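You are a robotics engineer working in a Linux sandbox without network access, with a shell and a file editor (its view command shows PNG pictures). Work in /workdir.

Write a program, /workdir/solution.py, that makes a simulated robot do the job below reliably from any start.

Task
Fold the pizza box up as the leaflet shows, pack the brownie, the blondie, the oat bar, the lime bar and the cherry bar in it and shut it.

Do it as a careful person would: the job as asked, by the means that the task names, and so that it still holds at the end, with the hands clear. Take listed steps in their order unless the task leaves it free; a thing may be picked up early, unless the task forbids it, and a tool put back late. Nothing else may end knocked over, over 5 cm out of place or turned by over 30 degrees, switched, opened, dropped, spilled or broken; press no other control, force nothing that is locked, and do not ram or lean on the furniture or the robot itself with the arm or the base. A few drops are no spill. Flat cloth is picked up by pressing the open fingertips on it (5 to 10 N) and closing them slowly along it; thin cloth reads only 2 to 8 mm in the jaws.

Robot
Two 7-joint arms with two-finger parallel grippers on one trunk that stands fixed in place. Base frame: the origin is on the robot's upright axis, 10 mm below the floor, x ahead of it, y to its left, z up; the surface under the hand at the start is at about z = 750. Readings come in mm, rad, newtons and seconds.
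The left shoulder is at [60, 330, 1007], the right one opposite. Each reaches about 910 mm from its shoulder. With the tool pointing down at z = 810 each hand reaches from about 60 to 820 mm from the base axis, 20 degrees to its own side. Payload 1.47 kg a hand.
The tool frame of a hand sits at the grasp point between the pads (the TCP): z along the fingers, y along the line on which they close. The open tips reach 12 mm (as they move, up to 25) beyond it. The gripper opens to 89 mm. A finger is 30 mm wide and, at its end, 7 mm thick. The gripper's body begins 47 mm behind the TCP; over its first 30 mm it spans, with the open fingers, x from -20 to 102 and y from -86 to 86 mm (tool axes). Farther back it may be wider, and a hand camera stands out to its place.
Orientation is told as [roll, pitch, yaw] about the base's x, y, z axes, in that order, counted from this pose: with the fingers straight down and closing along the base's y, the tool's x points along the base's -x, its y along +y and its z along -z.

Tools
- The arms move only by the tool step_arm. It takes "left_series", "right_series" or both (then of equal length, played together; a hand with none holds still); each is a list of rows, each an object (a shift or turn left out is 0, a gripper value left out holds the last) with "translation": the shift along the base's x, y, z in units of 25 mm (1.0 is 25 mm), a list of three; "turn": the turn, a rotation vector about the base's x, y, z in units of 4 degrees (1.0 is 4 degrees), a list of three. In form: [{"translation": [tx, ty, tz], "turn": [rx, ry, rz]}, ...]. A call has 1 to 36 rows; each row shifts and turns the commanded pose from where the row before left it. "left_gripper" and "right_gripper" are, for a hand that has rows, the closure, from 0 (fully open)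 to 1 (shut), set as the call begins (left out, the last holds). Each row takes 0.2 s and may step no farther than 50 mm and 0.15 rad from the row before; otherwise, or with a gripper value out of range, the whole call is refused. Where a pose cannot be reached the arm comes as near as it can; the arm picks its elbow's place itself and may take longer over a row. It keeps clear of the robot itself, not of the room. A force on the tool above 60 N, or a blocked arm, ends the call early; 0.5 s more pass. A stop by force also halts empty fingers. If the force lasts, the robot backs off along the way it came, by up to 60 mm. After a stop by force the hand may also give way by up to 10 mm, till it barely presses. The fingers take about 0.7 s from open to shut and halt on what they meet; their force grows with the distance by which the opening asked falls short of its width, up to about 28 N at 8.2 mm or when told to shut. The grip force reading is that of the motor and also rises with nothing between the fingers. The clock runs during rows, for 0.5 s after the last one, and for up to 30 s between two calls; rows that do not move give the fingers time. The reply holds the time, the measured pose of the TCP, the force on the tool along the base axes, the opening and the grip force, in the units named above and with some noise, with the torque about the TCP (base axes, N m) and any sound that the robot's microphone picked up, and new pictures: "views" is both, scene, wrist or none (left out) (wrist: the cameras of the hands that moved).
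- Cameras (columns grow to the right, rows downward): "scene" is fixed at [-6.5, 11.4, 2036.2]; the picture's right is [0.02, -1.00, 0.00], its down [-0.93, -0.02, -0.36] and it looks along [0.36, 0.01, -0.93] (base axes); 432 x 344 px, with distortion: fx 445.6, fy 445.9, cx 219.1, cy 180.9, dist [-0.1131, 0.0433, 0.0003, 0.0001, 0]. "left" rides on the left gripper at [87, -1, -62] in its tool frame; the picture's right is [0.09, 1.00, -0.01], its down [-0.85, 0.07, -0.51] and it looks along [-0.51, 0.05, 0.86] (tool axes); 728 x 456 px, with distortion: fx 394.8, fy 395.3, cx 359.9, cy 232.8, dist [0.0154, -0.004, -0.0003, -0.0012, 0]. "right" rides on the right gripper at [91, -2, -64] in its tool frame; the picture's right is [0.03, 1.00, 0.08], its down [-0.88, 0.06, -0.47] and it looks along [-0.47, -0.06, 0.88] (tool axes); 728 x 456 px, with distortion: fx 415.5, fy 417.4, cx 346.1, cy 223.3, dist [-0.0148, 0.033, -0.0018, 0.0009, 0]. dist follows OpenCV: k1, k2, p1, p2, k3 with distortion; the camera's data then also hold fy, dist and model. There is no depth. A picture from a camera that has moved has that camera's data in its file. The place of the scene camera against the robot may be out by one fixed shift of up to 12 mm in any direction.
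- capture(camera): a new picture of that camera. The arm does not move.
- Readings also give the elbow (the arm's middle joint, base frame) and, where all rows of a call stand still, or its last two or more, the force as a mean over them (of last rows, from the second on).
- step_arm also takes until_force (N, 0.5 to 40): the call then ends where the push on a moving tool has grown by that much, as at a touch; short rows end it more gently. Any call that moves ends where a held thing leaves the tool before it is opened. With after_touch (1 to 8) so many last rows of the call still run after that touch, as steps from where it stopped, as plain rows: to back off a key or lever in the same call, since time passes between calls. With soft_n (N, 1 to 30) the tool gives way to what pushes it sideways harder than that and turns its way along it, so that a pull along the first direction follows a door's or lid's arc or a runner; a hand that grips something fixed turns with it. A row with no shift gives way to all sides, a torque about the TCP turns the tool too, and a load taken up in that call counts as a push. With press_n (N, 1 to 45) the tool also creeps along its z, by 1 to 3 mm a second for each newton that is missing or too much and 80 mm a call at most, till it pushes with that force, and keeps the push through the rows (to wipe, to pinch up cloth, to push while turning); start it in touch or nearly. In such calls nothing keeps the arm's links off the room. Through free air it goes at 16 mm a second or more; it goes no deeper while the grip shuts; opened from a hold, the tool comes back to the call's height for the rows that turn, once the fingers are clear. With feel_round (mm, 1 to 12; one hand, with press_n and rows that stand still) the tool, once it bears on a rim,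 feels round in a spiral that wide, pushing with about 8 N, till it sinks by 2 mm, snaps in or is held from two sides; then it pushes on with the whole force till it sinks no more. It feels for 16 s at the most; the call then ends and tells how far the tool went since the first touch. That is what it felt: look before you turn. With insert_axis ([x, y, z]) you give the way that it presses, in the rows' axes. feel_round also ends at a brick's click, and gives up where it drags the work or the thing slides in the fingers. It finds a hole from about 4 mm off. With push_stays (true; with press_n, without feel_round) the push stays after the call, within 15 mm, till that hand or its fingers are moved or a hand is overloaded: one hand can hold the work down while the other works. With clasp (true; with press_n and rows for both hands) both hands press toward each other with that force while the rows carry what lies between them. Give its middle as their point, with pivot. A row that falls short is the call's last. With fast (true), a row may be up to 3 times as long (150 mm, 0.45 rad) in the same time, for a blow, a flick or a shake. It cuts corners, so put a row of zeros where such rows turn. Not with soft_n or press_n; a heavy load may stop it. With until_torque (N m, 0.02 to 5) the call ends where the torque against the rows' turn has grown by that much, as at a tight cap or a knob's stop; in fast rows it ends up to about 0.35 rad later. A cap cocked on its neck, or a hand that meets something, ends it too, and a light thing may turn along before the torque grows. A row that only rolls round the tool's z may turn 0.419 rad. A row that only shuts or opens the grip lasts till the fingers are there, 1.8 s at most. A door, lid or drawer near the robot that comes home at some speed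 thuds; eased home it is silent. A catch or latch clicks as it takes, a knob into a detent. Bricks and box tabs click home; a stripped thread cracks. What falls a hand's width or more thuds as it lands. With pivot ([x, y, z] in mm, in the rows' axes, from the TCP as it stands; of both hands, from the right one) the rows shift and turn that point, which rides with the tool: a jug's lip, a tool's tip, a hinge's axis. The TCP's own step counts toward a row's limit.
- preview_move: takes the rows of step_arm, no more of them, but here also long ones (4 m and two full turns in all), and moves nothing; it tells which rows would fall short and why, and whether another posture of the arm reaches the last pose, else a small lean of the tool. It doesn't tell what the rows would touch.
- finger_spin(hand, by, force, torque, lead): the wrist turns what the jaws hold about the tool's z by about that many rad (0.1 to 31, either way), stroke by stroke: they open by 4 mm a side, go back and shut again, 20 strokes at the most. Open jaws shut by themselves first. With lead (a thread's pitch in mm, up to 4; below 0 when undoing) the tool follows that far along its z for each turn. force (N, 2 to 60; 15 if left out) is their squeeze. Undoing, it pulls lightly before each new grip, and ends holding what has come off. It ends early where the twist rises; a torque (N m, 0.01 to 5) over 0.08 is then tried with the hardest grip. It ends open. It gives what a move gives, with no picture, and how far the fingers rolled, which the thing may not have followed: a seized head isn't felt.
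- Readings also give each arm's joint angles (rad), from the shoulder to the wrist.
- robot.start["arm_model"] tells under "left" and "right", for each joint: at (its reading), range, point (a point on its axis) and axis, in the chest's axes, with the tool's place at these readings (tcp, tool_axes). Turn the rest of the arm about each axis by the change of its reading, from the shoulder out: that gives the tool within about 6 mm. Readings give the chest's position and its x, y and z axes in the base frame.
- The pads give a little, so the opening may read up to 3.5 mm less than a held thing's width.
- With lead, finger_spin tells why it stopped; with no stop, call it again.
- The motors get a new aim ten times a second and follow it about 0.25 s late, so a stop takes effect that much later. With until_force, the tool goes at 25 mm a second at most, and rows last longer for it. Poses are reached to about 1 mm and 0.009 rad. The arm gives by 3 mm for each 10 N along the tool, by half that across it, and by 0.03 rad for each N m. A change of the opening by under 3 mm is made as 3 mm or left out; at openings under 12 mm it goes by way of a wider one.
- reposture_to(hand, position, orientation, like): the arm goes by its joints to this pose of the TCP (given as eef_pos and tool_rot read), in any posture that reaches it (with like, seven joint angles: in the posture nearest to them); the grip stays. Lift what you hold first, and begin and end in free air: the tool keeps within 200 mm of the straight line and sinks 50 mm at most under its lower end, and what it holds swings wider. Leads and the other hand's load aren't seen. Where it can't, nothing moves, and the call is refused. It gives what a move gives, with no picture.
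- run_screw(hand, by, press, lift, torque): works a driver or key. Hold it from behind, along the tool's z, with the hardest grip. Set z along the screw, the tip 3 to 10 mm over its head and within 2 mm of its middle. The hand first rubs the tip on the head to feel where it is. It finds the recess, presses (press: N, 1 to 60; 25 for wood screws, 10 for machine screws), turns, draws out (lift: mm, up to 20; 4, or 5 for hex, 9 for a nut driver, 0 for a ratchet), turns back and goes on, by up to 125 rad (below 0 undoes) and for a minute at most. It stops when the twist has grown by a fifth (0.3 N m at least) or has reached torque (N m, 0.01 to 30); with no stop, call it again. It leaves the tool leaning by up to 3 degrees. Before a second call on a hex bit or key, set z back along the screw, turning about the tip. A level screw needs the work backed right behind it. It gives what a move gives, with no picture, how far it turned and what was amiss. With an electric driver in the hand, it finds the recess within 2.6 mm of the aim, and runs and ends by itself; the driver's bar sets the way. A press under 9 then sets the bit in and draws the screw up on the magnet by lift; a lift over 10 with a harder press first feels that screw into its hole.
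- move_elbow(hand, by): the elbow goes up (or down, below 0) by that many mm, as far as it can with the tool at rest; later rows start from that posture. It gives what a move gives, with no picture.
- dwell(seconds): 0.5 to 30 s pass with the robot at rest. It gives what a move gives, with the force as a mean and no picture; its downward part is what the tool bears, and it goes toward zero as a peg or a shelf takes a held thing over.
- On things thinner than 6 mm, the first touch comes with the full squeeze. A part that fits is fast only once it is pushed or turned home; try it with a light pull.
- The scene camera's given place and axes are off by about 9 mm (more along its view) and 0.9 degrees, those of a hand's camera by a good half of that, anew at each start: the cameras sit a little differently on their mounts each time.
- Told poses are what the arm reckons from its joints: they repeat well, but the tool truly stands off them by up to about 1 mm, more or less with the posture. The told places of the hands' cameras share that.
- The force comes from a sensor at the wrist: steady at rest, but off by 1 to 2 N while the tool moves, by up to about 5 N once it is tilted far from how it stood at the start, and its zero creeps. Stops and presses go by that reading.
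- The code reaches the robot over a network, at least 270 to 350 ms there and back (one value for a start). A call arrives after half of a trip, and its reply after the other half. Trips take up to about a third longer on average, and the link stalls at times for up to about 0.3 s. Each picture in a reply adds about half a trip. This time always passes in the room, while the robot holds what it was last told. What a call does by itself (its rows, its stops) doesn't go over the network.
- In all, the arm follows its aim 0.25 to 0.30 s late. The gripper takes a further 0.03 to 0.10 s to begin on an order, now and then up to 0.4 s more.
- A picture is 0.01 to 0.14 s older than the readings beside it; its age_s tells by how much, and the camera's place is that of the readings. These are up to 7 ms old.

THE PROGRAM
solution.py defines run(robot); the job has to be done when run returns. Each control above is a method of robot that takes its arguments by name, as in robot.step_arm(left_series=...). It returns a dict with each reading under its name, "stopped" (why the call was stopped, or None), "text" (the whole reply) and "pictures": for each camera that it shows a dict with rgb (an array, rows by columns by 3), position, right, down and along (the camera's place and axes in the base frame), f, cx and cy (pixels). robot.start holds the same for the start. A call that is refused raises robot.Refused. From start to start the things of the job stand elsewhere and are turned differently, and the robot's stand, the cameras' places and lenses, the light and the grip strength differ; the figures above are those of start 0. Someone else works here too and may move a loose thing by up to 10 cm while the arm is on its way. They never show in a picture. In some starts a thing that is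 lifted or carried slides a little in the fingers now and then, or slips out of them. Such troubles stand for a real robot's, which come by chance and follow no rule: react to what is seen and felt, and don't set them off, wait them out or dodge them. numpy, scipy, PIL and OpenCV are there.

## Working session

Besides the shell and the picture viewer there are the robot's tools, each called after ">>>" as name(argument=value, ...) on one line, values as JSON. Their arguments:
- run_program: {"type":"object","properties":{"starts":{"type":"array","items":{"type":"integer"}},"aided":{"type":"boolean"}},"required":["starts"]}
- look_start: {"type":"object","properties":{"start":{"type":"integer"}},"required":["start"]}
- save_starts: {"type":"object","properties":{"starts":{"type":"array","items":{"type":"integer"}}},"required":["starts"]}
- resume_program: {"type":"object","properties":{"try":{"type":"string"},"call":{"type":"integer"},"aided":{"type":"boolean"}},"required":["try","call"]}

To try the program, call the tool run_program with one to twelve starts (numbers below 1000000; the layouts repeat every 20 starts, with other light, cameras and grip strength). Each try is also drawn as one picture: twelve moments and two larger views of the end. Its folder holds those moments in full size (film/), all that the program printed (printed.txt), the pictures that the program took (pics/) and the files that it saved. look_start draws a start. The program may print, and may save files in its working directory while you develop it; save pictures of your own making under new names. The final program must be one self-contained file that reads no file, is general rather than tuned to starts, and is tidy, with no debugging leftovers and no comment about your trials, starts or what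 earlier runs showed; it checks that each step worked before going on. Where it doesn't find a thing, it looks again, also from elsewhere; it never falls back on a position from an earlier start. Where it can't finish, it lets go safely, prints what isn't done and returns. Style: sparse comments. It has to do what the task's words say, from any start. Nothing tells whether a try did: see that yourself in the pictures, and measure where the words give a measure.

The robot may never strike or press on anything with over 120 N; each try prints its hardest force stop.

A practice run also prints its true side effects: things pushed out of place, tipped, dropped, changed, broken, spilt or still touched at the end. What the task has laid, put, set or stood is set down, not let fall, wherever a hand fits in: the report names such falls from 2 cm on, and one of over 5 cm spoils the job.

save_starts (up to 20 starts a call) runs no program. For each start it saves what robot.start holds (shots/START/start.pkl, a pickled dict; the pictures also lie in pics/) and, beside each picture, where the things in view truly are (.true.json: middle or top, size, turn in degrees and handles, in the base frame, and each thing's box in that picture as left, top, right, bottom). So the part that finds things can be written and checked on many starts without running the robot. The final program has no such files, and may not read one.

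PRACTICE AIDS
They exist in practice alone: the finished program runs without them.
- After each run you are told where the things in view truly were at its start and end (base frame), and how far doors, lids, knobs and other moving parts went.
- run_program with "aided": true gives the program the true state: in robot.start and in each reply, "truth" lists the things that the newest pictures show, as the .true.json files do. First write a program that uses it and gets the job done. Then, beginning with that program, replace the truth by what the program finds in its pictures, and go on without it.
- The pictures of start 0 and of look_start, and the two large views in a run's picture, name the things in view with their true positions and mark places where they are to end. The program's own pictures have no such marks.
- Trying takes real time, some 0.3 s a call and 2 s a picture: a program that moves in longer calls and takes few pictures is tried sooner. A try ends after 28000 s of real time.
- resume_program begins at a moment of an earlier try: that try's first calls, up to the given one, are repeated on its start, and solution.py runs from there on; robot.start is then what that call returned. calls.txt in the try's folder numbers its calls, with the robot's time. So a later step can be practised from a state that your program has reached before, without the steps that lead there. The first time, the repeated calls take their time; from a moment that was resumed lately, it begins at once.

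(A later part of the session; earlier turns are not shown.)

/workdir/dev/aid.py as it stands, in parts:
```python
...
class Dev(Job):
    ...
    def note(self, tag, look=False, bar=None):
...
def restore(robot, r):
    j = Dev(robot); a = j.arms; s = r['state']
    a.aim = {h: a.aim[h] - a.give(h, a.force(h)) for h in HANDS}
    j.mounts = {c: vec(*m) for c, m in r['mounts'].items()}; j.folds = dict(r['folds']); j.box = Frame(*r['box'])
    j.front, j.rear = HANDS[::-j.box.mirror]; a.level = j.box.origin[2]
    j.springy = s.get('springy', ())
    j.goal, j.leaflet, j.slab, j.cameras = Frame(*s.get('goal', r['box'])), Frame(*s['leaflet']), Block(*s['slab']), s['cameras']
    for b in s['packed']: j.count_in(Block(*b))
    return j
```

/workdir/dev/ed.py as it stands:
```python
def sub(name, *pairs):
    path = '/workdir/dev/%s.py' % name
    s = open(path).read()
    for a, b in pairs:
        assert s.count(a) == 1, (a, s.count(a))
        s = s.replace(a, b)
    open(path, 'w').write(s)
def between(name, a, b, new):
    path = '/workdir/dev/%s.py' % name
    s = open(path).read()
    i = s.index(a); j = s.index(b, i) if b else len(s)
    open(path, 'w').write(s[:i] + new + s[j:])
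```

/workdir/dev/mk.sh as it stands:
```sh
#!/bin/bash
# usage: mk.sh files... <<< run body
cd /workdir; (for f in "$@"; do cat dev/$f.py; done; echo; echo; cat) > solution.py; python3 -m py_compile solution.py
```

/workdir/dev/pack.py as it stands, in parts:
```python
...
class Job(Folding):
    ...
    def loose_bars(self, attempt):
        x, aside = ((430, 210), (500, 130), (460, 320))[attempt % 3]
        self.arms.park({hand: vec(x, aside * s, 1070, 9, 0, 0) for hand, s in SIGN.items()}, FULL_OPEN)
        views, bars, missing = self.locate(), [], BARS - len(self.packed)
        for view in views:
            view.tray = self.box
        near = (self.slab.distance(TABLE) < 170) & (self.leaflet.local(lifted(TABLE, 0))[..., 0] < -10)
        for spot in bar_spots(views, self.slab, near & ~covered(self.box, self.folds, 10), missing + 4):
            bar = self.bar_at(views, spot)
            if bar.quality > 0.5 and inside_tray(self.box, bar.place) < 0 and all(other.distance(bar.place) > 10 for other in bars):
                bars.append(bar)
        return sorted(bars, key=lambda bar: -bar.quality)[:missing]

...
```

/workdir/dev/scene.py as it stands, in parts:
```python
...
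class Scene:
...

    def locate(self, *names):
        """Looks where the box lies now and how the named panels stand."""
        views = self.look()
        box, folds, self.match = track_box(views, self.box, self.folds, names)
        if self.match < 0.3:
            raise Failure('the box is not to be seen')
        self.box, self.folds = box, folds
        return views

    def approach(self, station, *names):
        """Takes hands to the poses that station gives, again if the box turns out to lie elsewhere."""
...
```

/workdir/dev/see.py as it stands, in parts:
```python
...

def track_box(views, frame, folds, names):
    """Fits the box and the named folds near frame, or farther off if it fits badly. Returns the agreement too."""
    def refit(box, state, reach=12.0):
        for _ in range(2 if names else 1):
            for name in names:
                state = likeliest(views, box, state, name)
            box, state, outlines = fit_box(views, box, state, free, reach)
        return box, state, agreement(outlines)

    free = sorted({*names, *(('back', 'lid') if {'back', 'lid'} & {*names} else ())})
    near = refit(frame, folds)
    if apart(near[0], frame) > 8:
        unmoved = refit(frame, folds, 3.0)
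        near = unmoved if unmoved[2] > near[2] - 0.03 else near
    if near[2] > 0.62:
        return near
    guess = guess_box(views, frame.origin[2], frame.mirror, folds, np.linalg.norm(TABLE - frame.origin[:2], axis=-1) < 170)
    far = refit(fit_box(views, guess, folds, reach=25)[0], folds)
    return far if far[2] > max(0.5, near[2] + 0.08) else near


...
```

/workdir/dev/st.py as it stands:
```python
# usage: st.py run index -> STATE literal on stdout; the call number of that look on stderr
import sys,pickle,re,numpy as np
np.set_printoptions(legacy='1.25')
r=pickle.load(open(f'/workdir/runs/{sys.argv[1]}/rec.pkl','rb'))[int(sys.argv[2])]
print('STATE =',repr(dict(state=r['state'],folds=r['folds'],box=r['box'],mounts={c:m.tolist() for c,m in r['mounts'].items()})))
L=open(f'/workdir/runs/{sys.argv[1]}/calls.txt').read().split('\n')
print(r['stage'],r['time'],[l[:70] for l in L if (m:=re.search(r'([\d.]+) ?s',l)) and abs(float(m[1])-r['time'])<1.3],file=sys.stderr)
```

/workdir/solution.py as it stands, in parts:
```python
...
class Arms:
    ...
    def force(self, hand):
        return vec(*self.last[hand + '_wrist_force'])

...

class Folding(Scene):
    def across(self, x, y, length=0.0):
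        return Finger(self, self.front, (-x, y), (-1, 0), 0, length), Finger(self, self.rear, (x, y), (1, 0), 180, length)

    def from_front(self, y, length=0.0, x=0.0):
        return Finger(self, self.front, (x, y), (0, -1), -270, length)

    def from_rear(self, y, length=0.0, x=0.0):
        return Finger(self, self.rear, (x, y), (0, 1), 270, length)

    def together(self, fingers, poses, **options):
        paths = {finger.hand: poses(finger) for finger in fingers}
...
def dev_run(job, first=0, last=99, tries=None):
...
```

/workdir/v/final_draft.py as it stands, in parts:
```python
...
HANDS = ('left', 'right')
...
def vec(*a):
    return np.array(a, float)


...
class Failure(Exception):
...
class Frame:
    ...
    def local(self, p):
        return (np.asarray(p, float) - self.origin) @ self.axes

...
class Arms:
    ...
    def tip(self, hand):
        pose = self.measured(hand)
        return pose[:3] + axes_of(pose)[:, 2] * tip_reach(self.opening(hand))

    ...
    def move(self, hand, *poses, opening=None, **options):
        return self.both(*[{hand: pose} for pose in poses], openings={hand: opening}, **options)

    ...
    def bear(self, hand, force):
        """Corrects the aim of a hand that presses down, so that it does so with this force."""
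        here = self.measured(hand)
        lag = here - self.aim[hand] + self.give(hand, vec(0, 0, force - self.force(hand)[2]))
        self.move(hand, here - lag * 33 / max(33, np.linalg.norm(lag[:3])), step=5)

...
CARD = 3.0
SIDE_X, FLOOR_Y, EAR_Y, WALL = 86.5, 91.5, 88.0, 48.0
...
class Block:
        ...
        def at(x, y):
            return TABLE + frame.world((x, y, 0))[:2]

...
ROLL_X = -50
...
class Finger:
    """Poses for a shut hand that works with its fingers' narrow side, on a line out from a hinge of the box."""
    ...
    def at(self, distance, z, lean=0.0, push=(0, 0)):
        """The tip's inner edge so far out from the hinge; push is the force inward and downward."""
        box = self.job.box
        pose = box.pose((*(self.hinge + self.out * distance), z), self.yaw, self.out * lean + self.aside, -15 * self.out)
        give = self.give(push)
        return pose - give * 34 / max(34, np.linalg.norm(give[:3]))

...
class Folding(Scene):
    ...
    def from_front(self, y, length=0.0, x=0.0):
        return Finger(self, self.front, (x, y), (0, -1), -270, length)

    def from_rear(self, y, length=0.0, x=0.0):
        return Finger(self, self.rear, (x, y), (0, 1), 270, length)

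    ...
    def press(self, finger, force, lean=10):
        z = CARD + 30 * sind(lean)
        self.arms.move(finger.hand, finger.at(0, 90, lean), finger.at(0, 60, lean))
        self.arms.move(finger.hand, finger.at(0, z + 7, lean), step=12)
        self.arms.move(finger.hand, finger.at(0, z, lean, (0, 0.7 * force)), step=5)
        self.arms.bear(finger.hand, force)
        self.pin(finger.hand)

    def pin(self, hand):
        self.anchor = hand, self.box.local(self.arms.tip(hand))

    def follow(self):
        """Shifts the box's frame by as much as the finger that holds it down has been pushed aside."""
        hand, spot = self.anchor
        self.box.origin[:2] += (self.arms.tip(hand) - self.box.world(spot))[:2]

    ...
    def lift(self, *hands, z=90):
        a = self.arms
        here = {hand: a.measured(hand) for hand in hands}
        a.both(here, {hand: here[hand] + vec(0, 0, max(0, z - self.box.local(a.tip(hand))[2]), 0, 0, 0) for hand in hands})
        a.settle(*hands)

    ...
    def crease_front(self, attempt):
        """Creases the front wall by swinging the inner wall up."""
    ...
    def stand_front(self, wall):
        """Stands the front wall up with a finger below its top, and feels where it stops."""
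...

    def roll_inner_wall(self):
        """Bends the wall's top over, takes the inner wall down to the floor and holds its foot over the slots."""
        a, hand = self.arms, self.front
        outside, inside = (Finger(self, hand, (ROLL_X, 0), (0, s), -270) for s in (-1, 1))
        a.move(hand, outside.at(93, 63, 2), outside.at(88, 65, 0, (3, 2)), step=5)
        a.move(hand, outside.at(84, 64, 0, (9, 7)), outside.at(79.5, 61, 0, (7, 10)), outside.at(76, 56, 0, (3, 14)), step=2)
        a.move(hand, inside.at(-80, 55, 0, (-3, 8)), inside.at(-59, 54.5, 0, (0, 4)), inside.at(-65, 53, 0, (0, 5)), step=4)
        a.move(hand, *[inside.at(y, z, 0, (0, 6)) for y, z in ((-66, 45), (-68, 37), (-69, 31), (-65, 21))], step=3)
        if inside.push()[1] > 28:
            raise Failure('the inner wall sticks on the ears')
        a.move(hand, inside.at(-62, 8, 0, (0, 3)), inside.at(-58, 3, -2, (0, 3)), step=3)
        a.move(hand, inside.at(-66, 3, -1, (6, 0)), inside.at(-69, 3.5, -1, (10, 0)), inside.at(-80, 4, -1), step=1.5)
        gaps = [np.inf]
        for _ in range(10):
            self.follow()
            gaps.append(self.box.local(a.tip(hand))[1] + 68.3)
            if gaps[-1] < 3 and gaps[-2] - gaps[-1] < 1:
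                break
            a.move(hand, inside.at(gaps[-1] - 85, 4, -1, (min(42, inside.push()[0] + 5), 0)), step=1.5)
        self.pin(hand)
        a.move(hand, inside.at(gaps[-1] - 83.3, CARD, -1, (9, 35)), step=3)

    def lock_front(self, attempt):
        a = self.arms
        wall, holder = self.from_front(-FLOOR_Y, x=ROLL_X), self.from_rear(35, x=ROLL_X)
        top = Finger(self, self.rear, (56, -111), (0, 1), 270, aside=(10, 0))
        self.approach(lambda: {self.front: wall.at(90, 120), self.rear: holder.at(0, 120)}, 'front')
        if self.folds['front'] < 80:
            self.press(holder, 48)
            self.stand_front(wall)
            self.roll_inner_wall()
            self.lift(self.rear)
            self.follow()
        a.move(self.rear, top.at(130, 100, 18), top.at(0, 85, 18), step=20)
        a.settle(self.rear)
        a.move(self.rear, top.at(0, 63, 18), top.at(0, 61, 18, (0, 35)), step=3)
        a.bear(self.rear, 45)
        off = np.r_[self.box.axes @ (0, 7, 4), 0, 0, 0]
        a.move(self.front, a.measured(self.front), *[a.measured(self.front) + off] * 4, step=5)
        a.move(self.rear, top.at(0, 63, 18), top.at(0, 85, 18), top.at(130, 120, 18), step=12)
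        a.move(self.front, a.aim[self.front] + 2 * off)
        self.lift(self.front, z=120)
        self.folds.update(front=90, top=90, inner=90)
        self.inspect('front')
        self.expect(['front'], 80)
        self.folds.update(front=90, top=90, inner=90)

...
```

View /workdir/v/b.png

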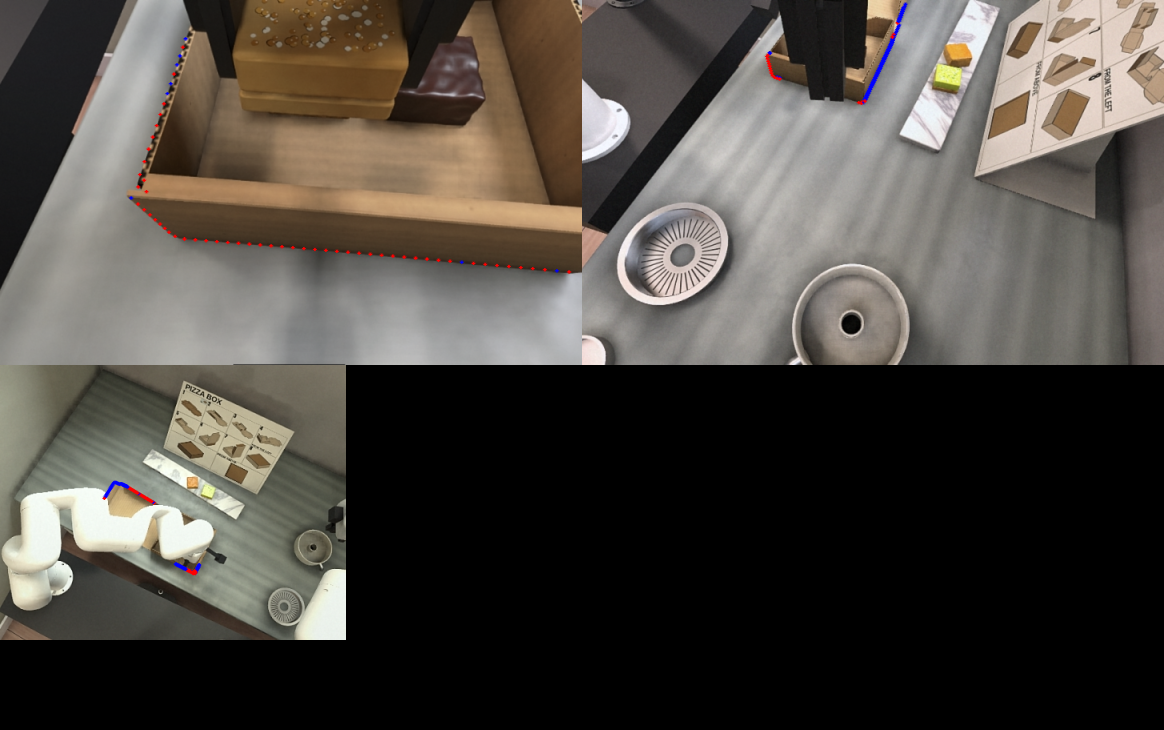

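```bash
cd /workdir && python3 - <<'E'
import sys; sys.path.insert(0,'dev')
from ed import *
sub('see',('def track_box(views, frame, folds, names):','def track_box(views, frame, folds, names, doubt=0.0):'),
 ('near[2] - 0.03 else','near[2] - 0.03 - doubt else'),('near[2] + 0.08)','near[2] + 0.08 + doubt)'))
sub('scene',('def locate(self, *names):','def locate(self, *names, doubt=0.0):'),('self.folds, names)\n','self.folds, names, doubt)\n'))
sub('pack',('''            self.locate()
        if np.linalg''','''            self.locate(doubt=0.08)
        if np.linalg'''))
between('fold','    def roll_inner_wall(self):','''        a.move(self.rear, top.at(130, 100, 18)''','''    def bend_top(self):
        a, outside, inside = self.arms, self.from_front(0, x=ROLL_X), self.from_inside(ROLL_X)
        a.move(self.front, outside.at(93, 63, 2), outside.at(88, 65, 0, (3, 2)), step=5)
        self.note('over')
        a.move(self.front, outside.at(84, 64, 0, (9, 7)), outside.at(79.5, 61, 0, (7, 10)), outside.at(76, 56, 0, (3, 14)), step=2)
        self.note('over')
        a.move(self.front, inside.at(-80, 55, 0, (-3, 8)), inside.at(-59, 54.5, 0, (0, 4)), inside.at(-65, 53, 0, (0, 5)), step=4)
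        self.note('over')

    def tuck_inner_wall(self):
        """Takes the inner wall down to the floor and holds its foot over the slots."""
        a, hand, inside = self.arms, self.front, self.from_inside(ROLL_X)
        a.move(hand, *[inside.at(y, z, 0, (0, 6)) for y, z in ((-66, 45), (-68, 37), (-69, 31), (-65, 21))], step=3)
        self.note('over')
        if inside.push()[1] > 28:
            raise Failure('the inner wall sticks on the ears')
        a.move(hand, inside.at(-62, 8, 0, (0, 3)), inside.at(-58, 3, -2, (0, 3)), step=3)
        self.note('low')
        gap, push = np.inf, [inside.at(-66, 3, -1, (6, 0)), inside.at(-69, 3.5, -1, (10, 0)), inside.at(-80, 4, -1)]
        for _ in range(16):
            if a.move(hand, *push, step=1.5, touch=True):
                a.bear(self.rear, 42)
            self.follow()
            before, gap = gap, self.box.local(a.tip(hand))[1] + 68.3
            self.note('home')
            if gap < -3 or gap < 3 and before - gap < 1:
                break
            push = [inside.at(gap - 85, 4, -1, (min(42, inside.push()[0] + 5), 0))]
        if abs(gap) > 3:
            raise Failure('the inner wall did not reach its slots')
        self.pin(hand)
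        a.move(hand, inside.at(gap - 83.3, CARD, -1, (9, 35)), step=3)
        self.note('home')

    def unroll_front(self):
        """Irons the front wall out again; once its top is creased, it would not stay up to be rolled."""
        a, inside, holder = self.arms, self.from_inside(0), self.from_rear(45)
        self.approach(lambda: {self.front: inside.at(-52, 120), self.rear: holder.at(0, 120, 10)})
        self.press(holder, 42)
        a.move(self.front, inside.at(-52, 70), inside.at(-52, 30), inside.at(-160, 30), until_force=16)
        self.note('over')
        a.move(self.front, inside.at(-180, 22), *[inside.at(-186, 10)] * 10, step=4)
        self.note('over')
        self.lift(*HANDS, z=130)
        self.folds.update(front=3, top=3, inner=20)

    def lock_front(self, attempt):
        a = self.arms
        wall, holder = self.from_front(-FLOOR_Y, x=ROLL_X), self.from_rear(35, x=ROLL_X)
        top = Finger(self, self.rear, (56, -111), (0, 1), 270, aside=(10, 0))
        hooked = attempt and self.folds['front'] > 72
        if attempt and not hooked:
            self.unroll_front()
            self.crease_front(attempt)
        self.approach(lambda: {self.front: wall.at(90, 120), self.rear: holder.at(0, 120)}, 'front')
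        self.press(holder, 46)
        if hooked:
            a.move(self.front, wall.at(-56, 120), wall.at(-56, 60), step=15)
        else:
            self.stand_front(wall)
            self.bend_top()
        self.tuck_inner_wall()
        self.lift(self.rear)
        self.follow()
''')
sub('fold',('''    def from_rear(self,''','''    def from_inside(self, x):
        return Finger(self, self.front, (x, 0), (0, 1), -270)

    def from_rear(self,'''))
sub('aid',("j.mounts = {c: vec(*m) for","j.mounts = {c: vec(*m, 0, 0)[:8] for"))
E
cat dev/res.sh; cat dev/mka.sh
```

```text
#!/bin/bash
# usage: res.sh RUN look first [last] (0 survey 1 crease_sides 2 sides 3 ears 4 crease_front 5 lock 6 crease_wings 7 back 8 flap 9 wings 10-14 bars 15 shut)
cd /workdir
(python3 dev/st.py $1 $2; echo "def run(robot): dev_run(restore(robot, STATE), $3, ${4:-99})") | dev/mka.sh
#!/bin/bash
cd /workdir; dev/mk.sh core model view see bars spot scene fold pack main dbg aid
```

```bash
cd /workdir && dev/mka.sh <<'E'
class Faulty(Dev):
    n = 0
    def note(self, tag, *a, **k):
        super().note(tag, *a, **k)
        f = self.arms.force(self.front)[2]
        if (self.n, tag) == (0, 'low') or (self.n, tag) == (1, 'home') and f > 22 or (self.n, tag) == (2, 'latched') and f < 8:
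            self.n += 1; raise Failure('injected')
def run(robot): dev_run(Faulty(robot), 0, 5, tries=5)
E
python3 -c "import ast;ast.parse(open('solution.py').read())"
```

```text
(no output)
```

>>> run_program(starts=[59,21,12,5], aided=true)

```text
start 59: the program ran to its end; ended at 872 s after 414 calls; force stops 0; side effects: none; picture: runs/109_start59/film.png
truly, at the start (base frame, mm): pizza box middle [533.0, -1.0, 732.0], turned -1.0 degrees; brownie middle [764.0, -23.0, 754.0], turned 59.0 degrees; pizza box inside top [533.0, 1.0, 734.0], turned -1.0 degrees; blondie middle [750.0, -201.0, 753.0], turned 141.0 degrees; oat bar middle [764.0, -105.0, 753.0], turned -43.0 degrees; lime bar middle [766.0, 156.0, 753.0], turned 101.0 degrees; cherry bar middle [763.0, 57.0, 753.0], turned 147.0 degrees; pizza box left lid wing middle [438.0, 231.0, 732.0], turned to 0.0 degrees (shut 90.0, open 0.0); pizza box left back ear middle [425.0, 117.0, 732.0], turned to 0.0 degrees (shut 90.0, open 0.0); pizza box lid middle [538.0, 226.0, 732.0], turned to 0.0 degrees (shut 90.0, open 0.0); pizza box left front ear middle [420.0, -115.0, 732.0], turned to -0.0 degrees (shut 90.0, open 0.0); pizza box back wall middle [536.0, 115.0, 732.0], turned to -0.0 degrees (shut 90.0, open 0.0); pizza box inner wall middle [529.0, -171.0, 732.0], turned to 0.0 degrees (shut 90.0, open 0.0); pizza box wall top middle [530.0, -144.0, 732.0], turned to -0.0 degrees (shut 90.0, open 0.0); pizza box front wall middle [530.0, -116.0, 732.0], turned to -0.0 degrees (shut 90.0, open 0.0); pizza box lid flap middle [541.0, 331.0, 732.0], turned to 0.0 degrees (shut 90.0, open 0.0)
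truly, at the end (base frame, mm): pizza box middle [469.0, -16.0, 732.0], turned 6.0 degrees; brownie middle [764.0, -23.0, 754.0], turned 59.0 degrees; pizza box inside top [469.0, -15.0, 734.0], turned 6.0 degrees; blondie middle [750.0, -201.0, 753.0], turned 141.0 degrees; oat bar middle [764.0, -105.0, 753.0], turned -43.0 degrees; lime bar middle [766.0, 156.0, 753.0], turned 101.0 degrees; cherry bar middle [763.0, 57.0, 753.0], turned 147.0 degrees; pizza box inner wall middle [484.0, -175.0, 764.0], turned to 24.6 degrees (shut 90.0, open 0.0); pizza box left front ear middle [421.0, -110.0, 755.0], turned to 89.1 degrees (shut 90.0, open 0.0); pizza box right front ear middle [534.0, -99.0, 755.0], turned to 89.0 degrees (shut 90.0, open 0.0); pizza box right back ear middle [519.0, 74.0, 755.0], turned to 96.2 degrees (shut 90.0, open 0.0); pizza box left back ear middle [402.0, 62.0, 755.0], turned to 97.6 degrees (shut 90.0, open 0.0); pizza box wall top middle [483.0, -157.0, 744.0], turned to 13.9 degrees (shut 90.0, open 0.0); pizza box front wall middle [480.0, -131.0, 737.0], turned to 12.4 degrees (shut 90.0, open 0.0); pizza box back wall middle [457.0, 99.0, 732.0], turned to -0.0 degrees (shut 90.0, open 0.0); pizza box left side middle [383.0, -25.0, 756.0], turned to 91.9 degrees (shut 90.0, open 0.0)
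truly, parts that move: pizza box left lid wing turns from 90 (shut) to 0 (open) degrees: 0 at the start, 0 to 0 on the way, 0 at the end; pizza box left back ear turns from 90 (shut) to 0 (open) degrees: 0 at the start, -78.9 to 171.6 on the way, 97.6 at the end; pizza box lid turns from 90 (shut) to 0 (open) degrees: 0 at the start, -0.7 to 0.1 on the way, 0 at the end; pizza box left front ear turns from 90 (shut) to 0 (open) degrees: -0 at the start, -78.9 to 171.8 on the way, 89.1 at the end; pizza box back wall turns from 90 (shut) to 0 (open) degrees: -0 at the start, -0.2 to 0.7 on the way, -0 at the end; pizza box inner wall turns from 90 (shut) to 0 (open) degrees: 0 at the start, 0 to 56.8 on the way, 24.6 at the end; pizza box wall top turns from 90 (shut) to 0 (open) degrees: -0 at the start, -2.6 to 91.9 on the way, 13.9 at the end; pizza box front wall turns from 90 (shut) to 0 (open) degrees: -0 at the start, -0 to 91.3 on the way, 12.4 at the end
FAILED lock_front 0 Failure('injected')
FAILED lock_front 1 Failure('the front stands at 1 degrees')
FAILED lock_front 2 Failure('the front stands at 0 degrees')
FAILED lock_front 3 Failure('the front stands at 2 degrees')
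FAILED lock_front 4 Failure('the front stands at 1 degrees')
GAVE UP

start 21: the program ran to its end; ended at 922 s after 446 calls; force stops 0; side effects: none; picture: runs/109_start21/film.png
truly, at the start (base frame, mm): pizza box middle [460.0, -171.0, 744.0], turned 29.0 degrees; brownie middle [628.0, -67.0, 766.0], turned 58.0 degrees; pizza box inside top [459.0, -169.0, 745.0], turned 29.0 degrees; blondie middle [602.0, 72.0, 765.0], turned 26.0 degrees; oat bar middle [655.0, -141.0, 765.0], turned 152.0 degrees; lime bar middle [612.0, 2.0, 766.0], turned 169.0 degrees; cherry bar middle [575.0, 146.0, 766.0], turned 109.0 degrees; pizza box right lid wing middle [438.0, 79.0, 744.0], turned to 0.0 degrees (shut 90.0, open 0.0); pizza box lid flap middle [300.0, 121.0, 744.0], turned to 0.0 degrees (shut 90.0, open 0.0); pizza box lid middle [351.0, 28.0, 744.0], turned to 0.0 degrees (shut 90.0, open 0.0); pizza box left side middle [362.0, -224.0, 744.0], turned to 0.0 degrees (shut 90.0, open 0.0); pizza box back wall middle [404.0, -69.0, 744.0], turned to -0.0 degrees (shut 90.0, open 0.0); pizza box right back ear middle [501.0, -17.0, 744.0], turned to 0.0 degrees (shut 90.0, open 0.0); pizza box front wall middle [515.0, -272.0, 744.0], turned to -0.0 degrees (shut 90.0, open 0.0); pizza box left back ear middle [307.0, -123.0, 744.0], turned to 0.0 degrees (shut 90.0, open 0.0); pizza box left front ear middle [419.0, -327.0, 744.0], turned to -0.0 degrees (shut 90.0, open 0.0)
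truly, at the end (base frame, mm): pizza box middle [374.0, -113.0, 744.0], turned 5.0 degrees; brownie middle [628.0, -67.0, 766.0], turned 58.0 degrees; pizza box inside top [374.0, -111.0, 746.0], turned 5.0 degrees; blondie middle [602.0, 72.0, 765.0], turned 26.0 degrees; oat bar middle [655.0, -141.0, 765.0], turned 152.0 degrees; lime bar middle [612.0, 2.0, 766.0], turned 169.0 degrees; cherry bar middle [575.0, 146.0, 766.0], turned 109.0 degrees; pizza box inner wall middle [387.0, -272.0, 776.0], turned to 26.4 degrees (shut 90.0, open 0.0); pizza box right front ear middle [438.0, -197.0, 767.0], turned to 89.5 degrees (shut 90.0, open 0.0); pizza box left front ear middle [325.0, -206.0, 767.0], turned to 89.5 degrees (shut 90.0, open 0.0); pizza box right back ear middle [426.0, -23.0, 767.0], turned to 95.5 degrees (shut 90.0, open 0.0); pizza box left back ear middle [309.0, -34.0, 767.0], turned to 99.1 degrees (shut 90.0, open 0.0); pizza box wall top middle [386.0, -254.0, 756.0], turned to 13.1 degrees (shut 90.0, open 0.0); pizza box front wall middle [384.0, -228.0, 749.0], turned to 12.6 degrees (shut 90.0, open 0.0); pizza box back wall middle [365.0, 2.0, 744.0], turned to 0.4 degrees (shut 90.0, open 0.0); pizza box right side middle [460.0, -106.0, 768.0], turned to 91.9 degrees (shut 90.0, open 0.0)
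truly, parts that move: pizza box right lid wing turns from 90 (shut) to 0 (open) degrees: 0 at the start, 0 to 0 on the way, 0 at the end; pizza box lid flap turns from 90 (shut) to 0 (open) degrees: 0 at the start, 0 to 0.3 on the way, 0.3 at the end; pizza box lid turns from 90 (shut) to 0 (open) degrees: 0 at the start, -0.6 to 0.2 on the way, -0.5 at the end; pizza box left side turns from 90 (shut) to 0 (open) degrees: 0 at the start, 0 to 161.3 on the way, 91.9 at the end; pizza box back wall turns from 90 (shut) to 0 (open) degrees: -0 at the start, -0.2 to 0.5 on the way, 0.4 at the end; pizza box right back ear turns from 90 (shut) to 0 (open) degrees: 0 at the start, -78.9 to 171.4 on the way, 95.5 at the end; pizza box front wall turns from 90 (shut) to 0 (open) degrees: -0 at the start, -0.2 to 91.2 on the way, 12.6 at the end; pizza box left back ear turns from 90 (shut) to 0 (open) degrees: 0 at the start, -78.9 to 172 on the way, 99.1 at the end
FAILED lock_front 0 Failure('injected')
FAILED lock_front 1 Failure('the front stands at 1 degrees')
FAILED lock_front 2 Failure('the front stands at 0 degrees')
FAILED lock_front 3 Failure('the front stands at 0 degrees')
FAILED lock_front 4 Failure('the front stands at 0 degrees')
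GAVE UP

start 12: the program ran to its end; ended at 753 s after 362 calls; force stops 1, the hardest at 60 N; side effects: none; picture: runs/109_start12/film.png
truly, at the start (base frame, mm): pizza box middle [392.0, -59.0, 735.0], turned 177.0 degrees; brownie middle [580.0, 125.0, 757.0], turned 120.0 degrees; pizza box inside top [391.0, -60.0, 737.0], turned 177.0 degrees; blondie middle [631.0, -26.0, 757.0], turned -138.0 degrees; oat bar middle [608.0, 39.0, 756.0], turned -92.0 degrees; lime bar middle [553.0, 210.0, 757.0], turned 129.0 degrees; cherry bar middle [652.0, -105.0, 757.0], turned -38.0 degrees; pizza box inner wall middle [401.0, 111.0, 735.0], turned to 0.0 degrees (shut 90.0, open 0.0); pizza box wall top middle [399.0, 84.0, 735.0], turned to -0.0 degrees (shut 90.0, open 0.0); pizza box front wall middle [398.0, 57.0, 735.0], turned to -0.0 degrees (shut 90.0, open 0.0); pizza box back wall middle [385.0, -174.0, 735.0], turned to -0.0 degrees (shut 90.0, open 0.0); pizza box left back ear middle [495.0, -180.0, 735.0], turned to 0.0 degrees (shut 90.0, open 0.0); pizza box left front ear middle [508.0, 53.0, 735.0], turned to -0.0 degrees (shut 90.0, open 0.0); pizza box left side middle [502.0, -65.0, 735.0], turned to 0.0 degrees (shut 90.0, open 0.0); pizza box right front ear middle [288.0, 65.0, 735.0], turned to -0.0 degrees (shut 90.0, open 0.0); pizza box lid middle [379.0, -285.0, 735.0], turned to 0.0 degrees (shut 90.0, open 0.0)
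truly, at the end (base frame, mm): pizza box middle [380.0, 37.0, 735.0], turned -179.0 degrees; brownie middle [580.0, 125.0, 757.0], turned 120.0 degrees; pizza box inside top [380.0, 35.0, 737.0], turned -179.0 degrees; blondie middle [631.0, -26.0, 757.0], turned -138.0 degrees; oat bar middle [608.0, 39.0, 756.0], turned -92.0 degrees; lime bar middle [553.0, 210.0, 757.0], turned 129.0 degrees; cherry bar middle [652.0, -105.0, 757.0], turned -38.0 degrees; pizza box inner wall middle [377.0, 194.0, 770.0], turned to 25.5 degrees (shut 90.0, open 0.0); pizza box left front ear middle [435.0, 127.0, 758.0], turned to 89.5 degrees (shut 90.0, open 0.0); pizza box right front ear middle [322.0, 124.0, 758.0], turned to 89.5 degrees (shut 90.0, open 0.0); pizza box left back ear middle [441.0, -47.0, 758.0], turned to 96.5 degrees (shut 90.0, open 0.0); pizza box right back ear middle [323.0, -48.0, 758.0], turned to 98.3 degrees (shut 90.0, open 0.0); pizza box wall top middle [377.0, 178.0, 748.0], turned to 17.9 degrees (shut 90.0, open 0.0); pizza box front wall middle [378.0, 152.0, 741.0], turned to 13.3 degrees (shut 90.0, open 0.0); pizza box back wall middle [383.0, -79.0, 735.0], turned to -0.0 degrees (shut 90.0, open 0.0); pizza box left side middle [466.0, 39.0, 759.0], turned to 91.9 degrees (shut 90.0, open 0.0)
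truly, parts that move: pizza box inner wall turns from 90 (shut) to 0 (open) degrees: 0 at the start, 0 to 57.4 on the way, 25.5 at the end; pizza box wall top turns from 90 (shut) to 0 (open) degrees: -0 at the start, -0.4 to 91.9 on the way, 17.9 at the end; pizza box front wall turns from 90 (shut) to 0 (open) degrees: -0 at the start, -0 to 91.4 on the way, 13.3 at the end; pizza box back wall turns from 90 (shut) to 0 (open) degrees: -0 at the start, -0.2 to -0 on the way, -0 at the end; pizza box left back ear turns from 90 (shut) to 0 (open) degrees: 0 at the start, -78.9 to 172 on the way, 96.5 at the end; pizza box left front ear turns from 90 (shut) to 0 (open) degrees: -0 at the start, -78.9 to 170.6 on the way, 89.5 at the end; pizza box left side turns from 90 (shut) to 0 (open) degrees: 0 at the start, 0 to 161.7 on the way, 91.9 at the end; pizza box right front ear turns from 90 (shut) to 0 (open) degrees: -0 at the start, -78.9 to 170.7 on the way, 89.5 at the end
FAILED lock_front 0 Failure('injected')
FAILED lock_front 1 Failure("stopped in row 6 (left hand): the force on the tool changed by as much as was asked; the commanded po
FAILED lock_front 2 Failure("stopped in row 6 (left hand): the force on the tool changed by as much as was asked; the commanded po
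FAILED lock_front 3 Failure("stopped in row 6 (left hand): the force on the tool changed by as much as was asked; the commanded po
FAILED lock_front 4 Failure('the front stands at 3 degrees')
GAVE UP

start 5: the program ran to its end; ended at 815 s after 378 calls; force stops 0; side effects: none; picture: runs/109_start5/film.png
truly, at the start (base frame, mm): pizza box middle [408.0, -58.0, 739.0], turned 2.0 degrees; brownie middle [610.0, 66.0, 762.0], turned 61.0 degrees; pizza box inside top [408.0, -56.0, 741.0], turned 2.0 degrees; blondie middle [625.0, 136.0, 761.0], turned -109.0 degrees; oat bar middle [617.0, -12.0, 762.0], turned 44.0 degrees; lime bar middle [610.0, -92.0, 761.0], turned -44.0 degrees; cherry bar middle [609.0, -167.0, 761.0], turned 113.0 degrees; pizza box right front ear middle [522.0, -172.0, 739.0], turned to -0.0 degrees (shut 90.0, open 0.0); pizza box inner wall middle [413.0, -228.0, 739.0], turned to 0.0 degrees (shut 90.0, open 0.0); pizza box lid middle [402.0, 169.0, 739.0], turned to 0.0 degrees (shut 90.0, open 0.0); pizza box wall top middle [412.0, -201.0, 739.0], turned to -0.0 degrees (shut 90.0, open 0.0); pizza box right lid wing middle [503.0, 174.0, 739.0], turned to 0.0 degrees (shut 90.0, open 0.0); pizza box front wall middle [411.0, -173.0, 739.0], turned to -0.0 degrees (shut 90.0, open 0.0); pizza box back wall middle [405.0, 58.0, 739.0], turned to -0.0 degrees (shut 90.0, open 0.0); pizza box lid flap middle [399.0, 274.0, 739.0], turned to 0.0 degrees (shut 90.0, open 0.0); pizza box right back ear middle [515.0, 61.0, 739.0], turned to 0.0 degrees (shut 90.0, open 0.0)
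truly, at the end (base frame, mm): pizza box middle [391.0, -62.0, 739.0], turned 4.0 degrees; brownie middle [610.0, 66.0, 762.0], turned 61.0 degrees; pizza box inside top [391.0, -61.0, 741.0], turned 4.0 degrees; blondie middle [625.0, 136.0, 761.0], turned -109.0 degrees; oat bar middle [617.0, -12.0, 762.0], turned 44.0 degrees; lime bar middle [610.0, -92.0, 761.0], turned -44.0 degrees; cherry bar middle [609.0, -167.0, 761.0], turned 113.0 degrees; pizza box inner wall middle [402.0, -221.0, 772.0], turned to 24.4 degrees (shut 90.0, open 0.0); pizza box right front ear middle [454.0, -147.0, 762.0], turned to 89.3 degrees (shut 90.0, open 0.0); pizza box left front ear middle [341.0, -155.0, 762.0], turned to 89.3 degrees (shut 90.0, open 0.0); pizza box right back ear middle [444.0, 27.0, 762.0], turned to 96.7 degrees (shut 90.0, open 0.0); pizza box left back ear middle [327.0, 19.0, 762.0], turned to 95.8 degrees (shut 90.0, open 0.0); pizza box wall top middle [401.0, -204.0, 751.0], turned to 15.3 degrees (shut 90.0, open 0.0); pizza box front wall middle [399.0, -177.0, 744.0], turned to 12.6 degrees (shut 90.0, open 0.0); pizza box back wall middle [383.0, 53.0, 739.0], turned to 0.4 degrees (shut 90.0, open 0.0); pizza box right side middle [477.0, -56.0, 763.0], turned to 91.9 degrees (shut 90.0, open 0.0)
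truly, parts that move: pizza box right front ear turns from 90 (shut) to 0 (open) degrees: -0 at the start, -78.9 to 170.3 on the way, 89.3 at the end; pizza box inner wall turns from 90 (shut) to 0 (open) degrees: 0 at the start, 0 to 56.3 on the way, 24.4 at the end; pizza box lid turns from 90 (shut) to 0 (open) degrees: 0 at the start, -0.6 to 0.1 on the way, -0.5 at the end; pizza box wall top turns from 90 (shut) to 0 (open) degrees: -0 at the start, -1.4 to 94.6 on the way, 15.3 at the end; pizza box right lid wing turns from 90 (shut) to 0 (open) degrees: 0 at the start, 0 to 0 on the way, 0 at the end; pizza box front wall turns from 90 (shut) to 0 (open) degrees: -0 at the start, -0 to 91.2 on the way, 12.6 at the end; pizza box back wall turns from 90 (shut) to 0 (open) degrees: -0 at the start, -0.2 to 0.5 on the way, 0.4 at the end; pizza box lid flap turns from 90 (shut) to 0 (open) degrees: 0 at the start, 0 to 0 on the way, 0 at the end
FAILED lock_front 0 Failure('injected')
FAILED lock_front 1 Failure("stopped in row 6 (right hand): the force on the tool changed by as much as was asked; the commanded p
FAILED lock_front 2 Failure("stopped in row 6 (right hand): the force on the tool changed by as much as was asked; the commanded p
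FAILED lock_front 3 Failure('the front stands at 0 degrees')
FAILED lock_front 4 Failure('the front stands at 1 degrees')
GAVE UP
```

```bash
cd /workdir && for s in 59 12 5; do sed -n '/^lock_front 1/,/^lock_front 3/p' runs/109_start$s/log.txt | cut -c1-170 | sed 's/  */ /g'; done; grep -n "60 N\|limit" runs/109_start12/log.txt | cut -c1-200; sed -n '/^lock_front $/,/^lock_front 1/p' runs/109_start12/log.txt | cut -c1-170 | sed 's/  */ /g'
```

```text
lock_front 1
 L16 t=429 ok 0.92 moved 3.1 err [-0.5 0.1] -0.3 Lfe=89 fw=52 wt=53 iw=30 f:55
 L17 t=441 ok 0.53 moved 1.1 err [-0.5 -0.6] -0.3 Rfe=89
 over [ -1.4 -146.6 29.1] F[0 1 0] [-2.5 62.5 4. ] F[-2 0 42] fw=5 wt=24 iw=18 
 over [ -1. -172.3 10. ] F[ 0 -1 1] [-2.5 62.5 4. ] F[-2 0 42] fw=0 wt=-1 iw=11 
 L18 t=489 ok 0.54 moved 3.0 err [0.1 0.6] -0.1 fw=13 wt=14 iw=21
 raised [ 0.5 -89.2 82.2] F[ 0 -1 0] [-3.3 51. 4.1] F[-1 -1 46] fw=42 wt=45 iw=38 
 L19 t=510 ok 0.64 moved 1.2 err [-0.2 -0.4] -0.1 fw=13 wt=17 iw=25 f:1
FAILED Failure('the front stands at 1 degrees') [('lock_front', 1251)] []
 failed 
lock_front 2
 L21 t=537 ok 0.90 moved 2.0 err [-0.6 0.7] -0.2 f:32
 L22 t=549 ok 0.50 moved 2.1 err [-0. -0.7] -0.1 
 over [ -1.2 -145.7 28.9] F[0 0 0] [-0.5 59.3 4.3] F[-1 -2 40] fw=8 wt=15 
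 over [ -1.2 -170.8 9.5] F[1 0 1] [-0.4 59.4 4.3] F[-2 -2 40] fw=0 wt=-2 iw=12 
 L23 t=598 ok 0.57 moved 2.5 err [-0. 0.8] -0.0 fw=13 wt=12 iw=21
 raised [ -0.6 -89.7 82.5] F[ 0 -1 0] [-3.1 50.6 4.1] F[-1 -1 46] fw=46 wt=44 iw=38 
 L24 t=621 ok 0.66 moved 0.7 err [-0. 0.2] 0.0 fw=13 wt=16 iw=26 f:0
FAILED Failure('the front stands at 0 degrees') [('lock_front', 1251)] []
 failed 
lock_front 3
lock_front 1
 L16 t=446 ok 0.93 moved 13.7 err [1.3 0.4] -0.2 fw=52 wt=52 iw=30 f:60
 L17 t=459 ok 0.58 moved 1.9 err [0.5 0.1] -0.0 
FAILED Failure("stopped in row 6 (left hand): the force on the tool changed by as much as was asked; the commanded pose now lies on the row's line, as far al [('lock_fron
 failed [ -0.9 -121.8 29.4] F[0 0 0] [ 0.3 62.9 5. ] F[ 0 -1 1] fw=28 wt=41 iw=23 
lock_front 2
 L19 t=505 ok 0.79 moved 5.8 err [ 0.7 -0.3] 0.1 f:50
 L20 t=517 ok 0.74 moved 4.0 err [ 2.4 -0.4] -0.3 
 L21 t=530 ok 0.77 moved 3.5 err [ 1.2 -0.6] -0.3 Rs=90
 L22 t=534 ok 0.64 moved 2.5 err [-0.1 -1.2] 0.0 
FAILED Failure("stopped in row 6 (left hand): the force on the tool changed by as much as was asked; the commanded pose now lies on the row's line, as far al [('lock_fron
 failed [ 1.6 -126.5 31.1] F[1 0 0] [-2.1 61.7 5.1] F[0 0 0] fw=23 wt=33 
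lock_front 3
lock_front 1
 L16 t=447 ok 0.77 moved 4.4 err [-0.1 -0.8] -0.2 fw=52 wt=54 iw=29 f:54
 L17 t=459 ok 0.59 moved 0.6 err [-0.7 -0.8] -0.3 
FAILED Failure("stopped in row 6 (right hand): the force on the tool changed by as much as was asked; the commanded pose now lies on the row's line, as far a [('lock_fron
 failed [ -0.2 -125.8 28.4] F[0 0 0] [ 0.7 55.9 5. ] F[0 0 0] fw=28 wt=43 iw=22 
lock_front 2
 L19 t=504 ok 0.84 moved 10.1 err [-0.6 0.7] -0.0 f:30
 L20 t=518 ok 0.57 moved 1.3 err [-0.8 -0.4] -0.3 
FAILED Failure("stopped in row 6 (right hand): the force on the tool changed by as much as was asked; the commanded pose now lies on the row's line, as far a [('lock_fron
 failed [ -1.4 -134. 29.4] F[0 1 0] [-2.2 57.1 5.1] F[0 0 0] fw=22 wt=31 
lock_front 3
lock_front 
 L14 t=382 ok 0.73 moved 3.5 err [0. 1.7] -0.1 f:43
 raised [ -49.3 -108.2 41.6] F[ 0 -11 1] [-52.1 52. 4.2] F[-2 -1 45] Lfe=107 Rfe=107 fw=91 iw=12 
 raised [ -49.5 -107. 41.6] F[ 0 -3 -2] [-52.1 53.3 4.2] F[-2 0 45] Lfe=100 Rfe=100 
 over [ -49.6 -103.4 64.2] F[ 2 -4 1] [-52. 53.4 4.2] F[-2 -1 45] Lfe=95 Rfe=97 wt=4 iw=16 
 over [-49.7 -91.1 54.8] F[ 2 -4 9] [-52.1 53.8 4.4] F[-2 0 45] Lfe=112 Rfe=112 wt=56 iw=29 
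 over [-51. -48.4 53.5] F[0 1 5] [-52.1 53.9 4.4] F[-2 0 45] Lfe=96 Rfe=97 fw=87 wt=64 
 over [-51.2 -48.9 21.2] F[0 1 5] [-52. 53.9 4.4] F[-2 0 46] Lfe=91 Rfe=91 wt=92 iw=54 
 low [-51.2 -42.9 3.5] F[0 1 3] [-52. 53.8 4.4] F[-2 0 45] iw=57 
FAILED Failure('injected') [('lock_front', 1259)] []
 failed [-51.2 -42.9 3.5] F[0 1 3] [-52. 53.8 4.4] F[-2 0 45] 
lock_front 1
```

```bash
cd /workdir && python3 - <<'E'
import sys; sys.path.insert(0,'dev')
from ed import *
between('fold','    def bend_top(self):','''        self.note('over')
        if inside.push()[1] > 28''','''    def bend_top(self):
        """Draws the finger over the wall's top, whose spring keeps the wall upright; a creased top is lower and softer."""
        a, hand, outside, inside = self.arms, self.front, self.from_front(0, x=ROLL_X), self.from_inside()
        if self.top_is_creased:
            a.move(hand, outside.at(92.5, 51, 20, (4, 0)), outside.at(90, 58, 22, (3, 0)), outside.at(76, 57.5, 20, (4, 4)), step=3)
            self.note('over')
            a.move(hand, outside.at(72, 54.5, 5, (4, 18)), inside.at(-86, 52, 0, (-5, 20)), step=3)
            self.note('over')
            a.move(hand, inside.at(-78, 49.5, 0, (-4, 14)), inside.at(-67, 43, 0, (-3, 8)), step=2)
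        else:
            a.move(hand, outside.at(93, 63, 2), outside.at(88, 65, 0, (3, 2)), step=5)
            self.note('over')
            a.move(hand, outside.at(84, 64, 0, (9, 7)), outside.at(79.5, 61, 0, (7, 10)), outside.at(76, 56, 0, (3, 14)), step=2)
            self.note('over')
            self.top_is_creased = True
            a.move(hand, inside.at(-80, 55, 0, (-3, 8)), inside.at(-59, 54.5, 0, (0, 4)), inside.at(-65, 53, 0, (0, 5)), step=4)
            a.move(hand, inside.at(-66, 45, 0, (0, 6)), step=3)
        self.note('over')

    def tuck_inner_wall(self):
        """Takes the inner wall down to the floor and holds its foot over the slots."""
        a, hand, inside = self.arms, self.front, self.from_inside()
        a.move(hand, *[inside.at(y, z, 0, (0, 6)) for y, z in ((-68, 37), (-69, 31), (-65, 21))], step=3)
''')
between('fold','    def unroll_front(self):','    def lock_front','')
sub('fold',('''    def from_inside(self, x):
        return Finger(self, self.front, (x, 0)''','''    def from_inside(self):
        return Finger(self, self.front, (ROLL_X, 0)'''),
('''        hooked = attempt and self.folds['front'] > 72
        if attempt and not hooked:
            self.unroll_front()
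            self.crease_front(attempt)
''',''),('        if hooked:\n',"        if self.top_is_creased and self.folds['front'] > 72:\n"),
('class Folding(Scene):\n','class Folding(Scene):\n    top_is_creased = False\n\n'))
E
cat > dev/faulty.txt <<'E'
class Faulty(Dev):
    n = 0
    def note(self, tag, *a, **k):
        super().note(tag, *a, **k)
        f = self.arms.force(self.front)[2]
        if (self.n, tag) == (0, 'low') or (self.n, tag) == (1, 'home') and f > 22 or (self.n, tag) == (2, 'latched') and f < 8:
            self.n += 1; raise Failure('injected')
def run(robot): dev_run(Faulty(robot), 0, 5, tries=4)
E
dev/mka.sh < dev/faulty.txt; python3 -c "import ast;ast.parse(open('solution.py').read())"
```

```text
(no output)
```

```bash
cd /workdir && grep -c "top_is_creased" solution.py && grep -c unroll_front solution.py; tail -3 solution.py; ls runs | tail -3
```

```text
4
0
        if (self.n, tag) == (0, 'low') or (self.n, tag) == (1, 'home') and f > 22 or (self.n, tag) == (2, 'latched') and f < 8:
            self.n += 1; raise Failure('injected')
def run(robot): dev_run(Faulty(robot), 0, 5, tries=4)
109_start21
109_start5
109_start59
```

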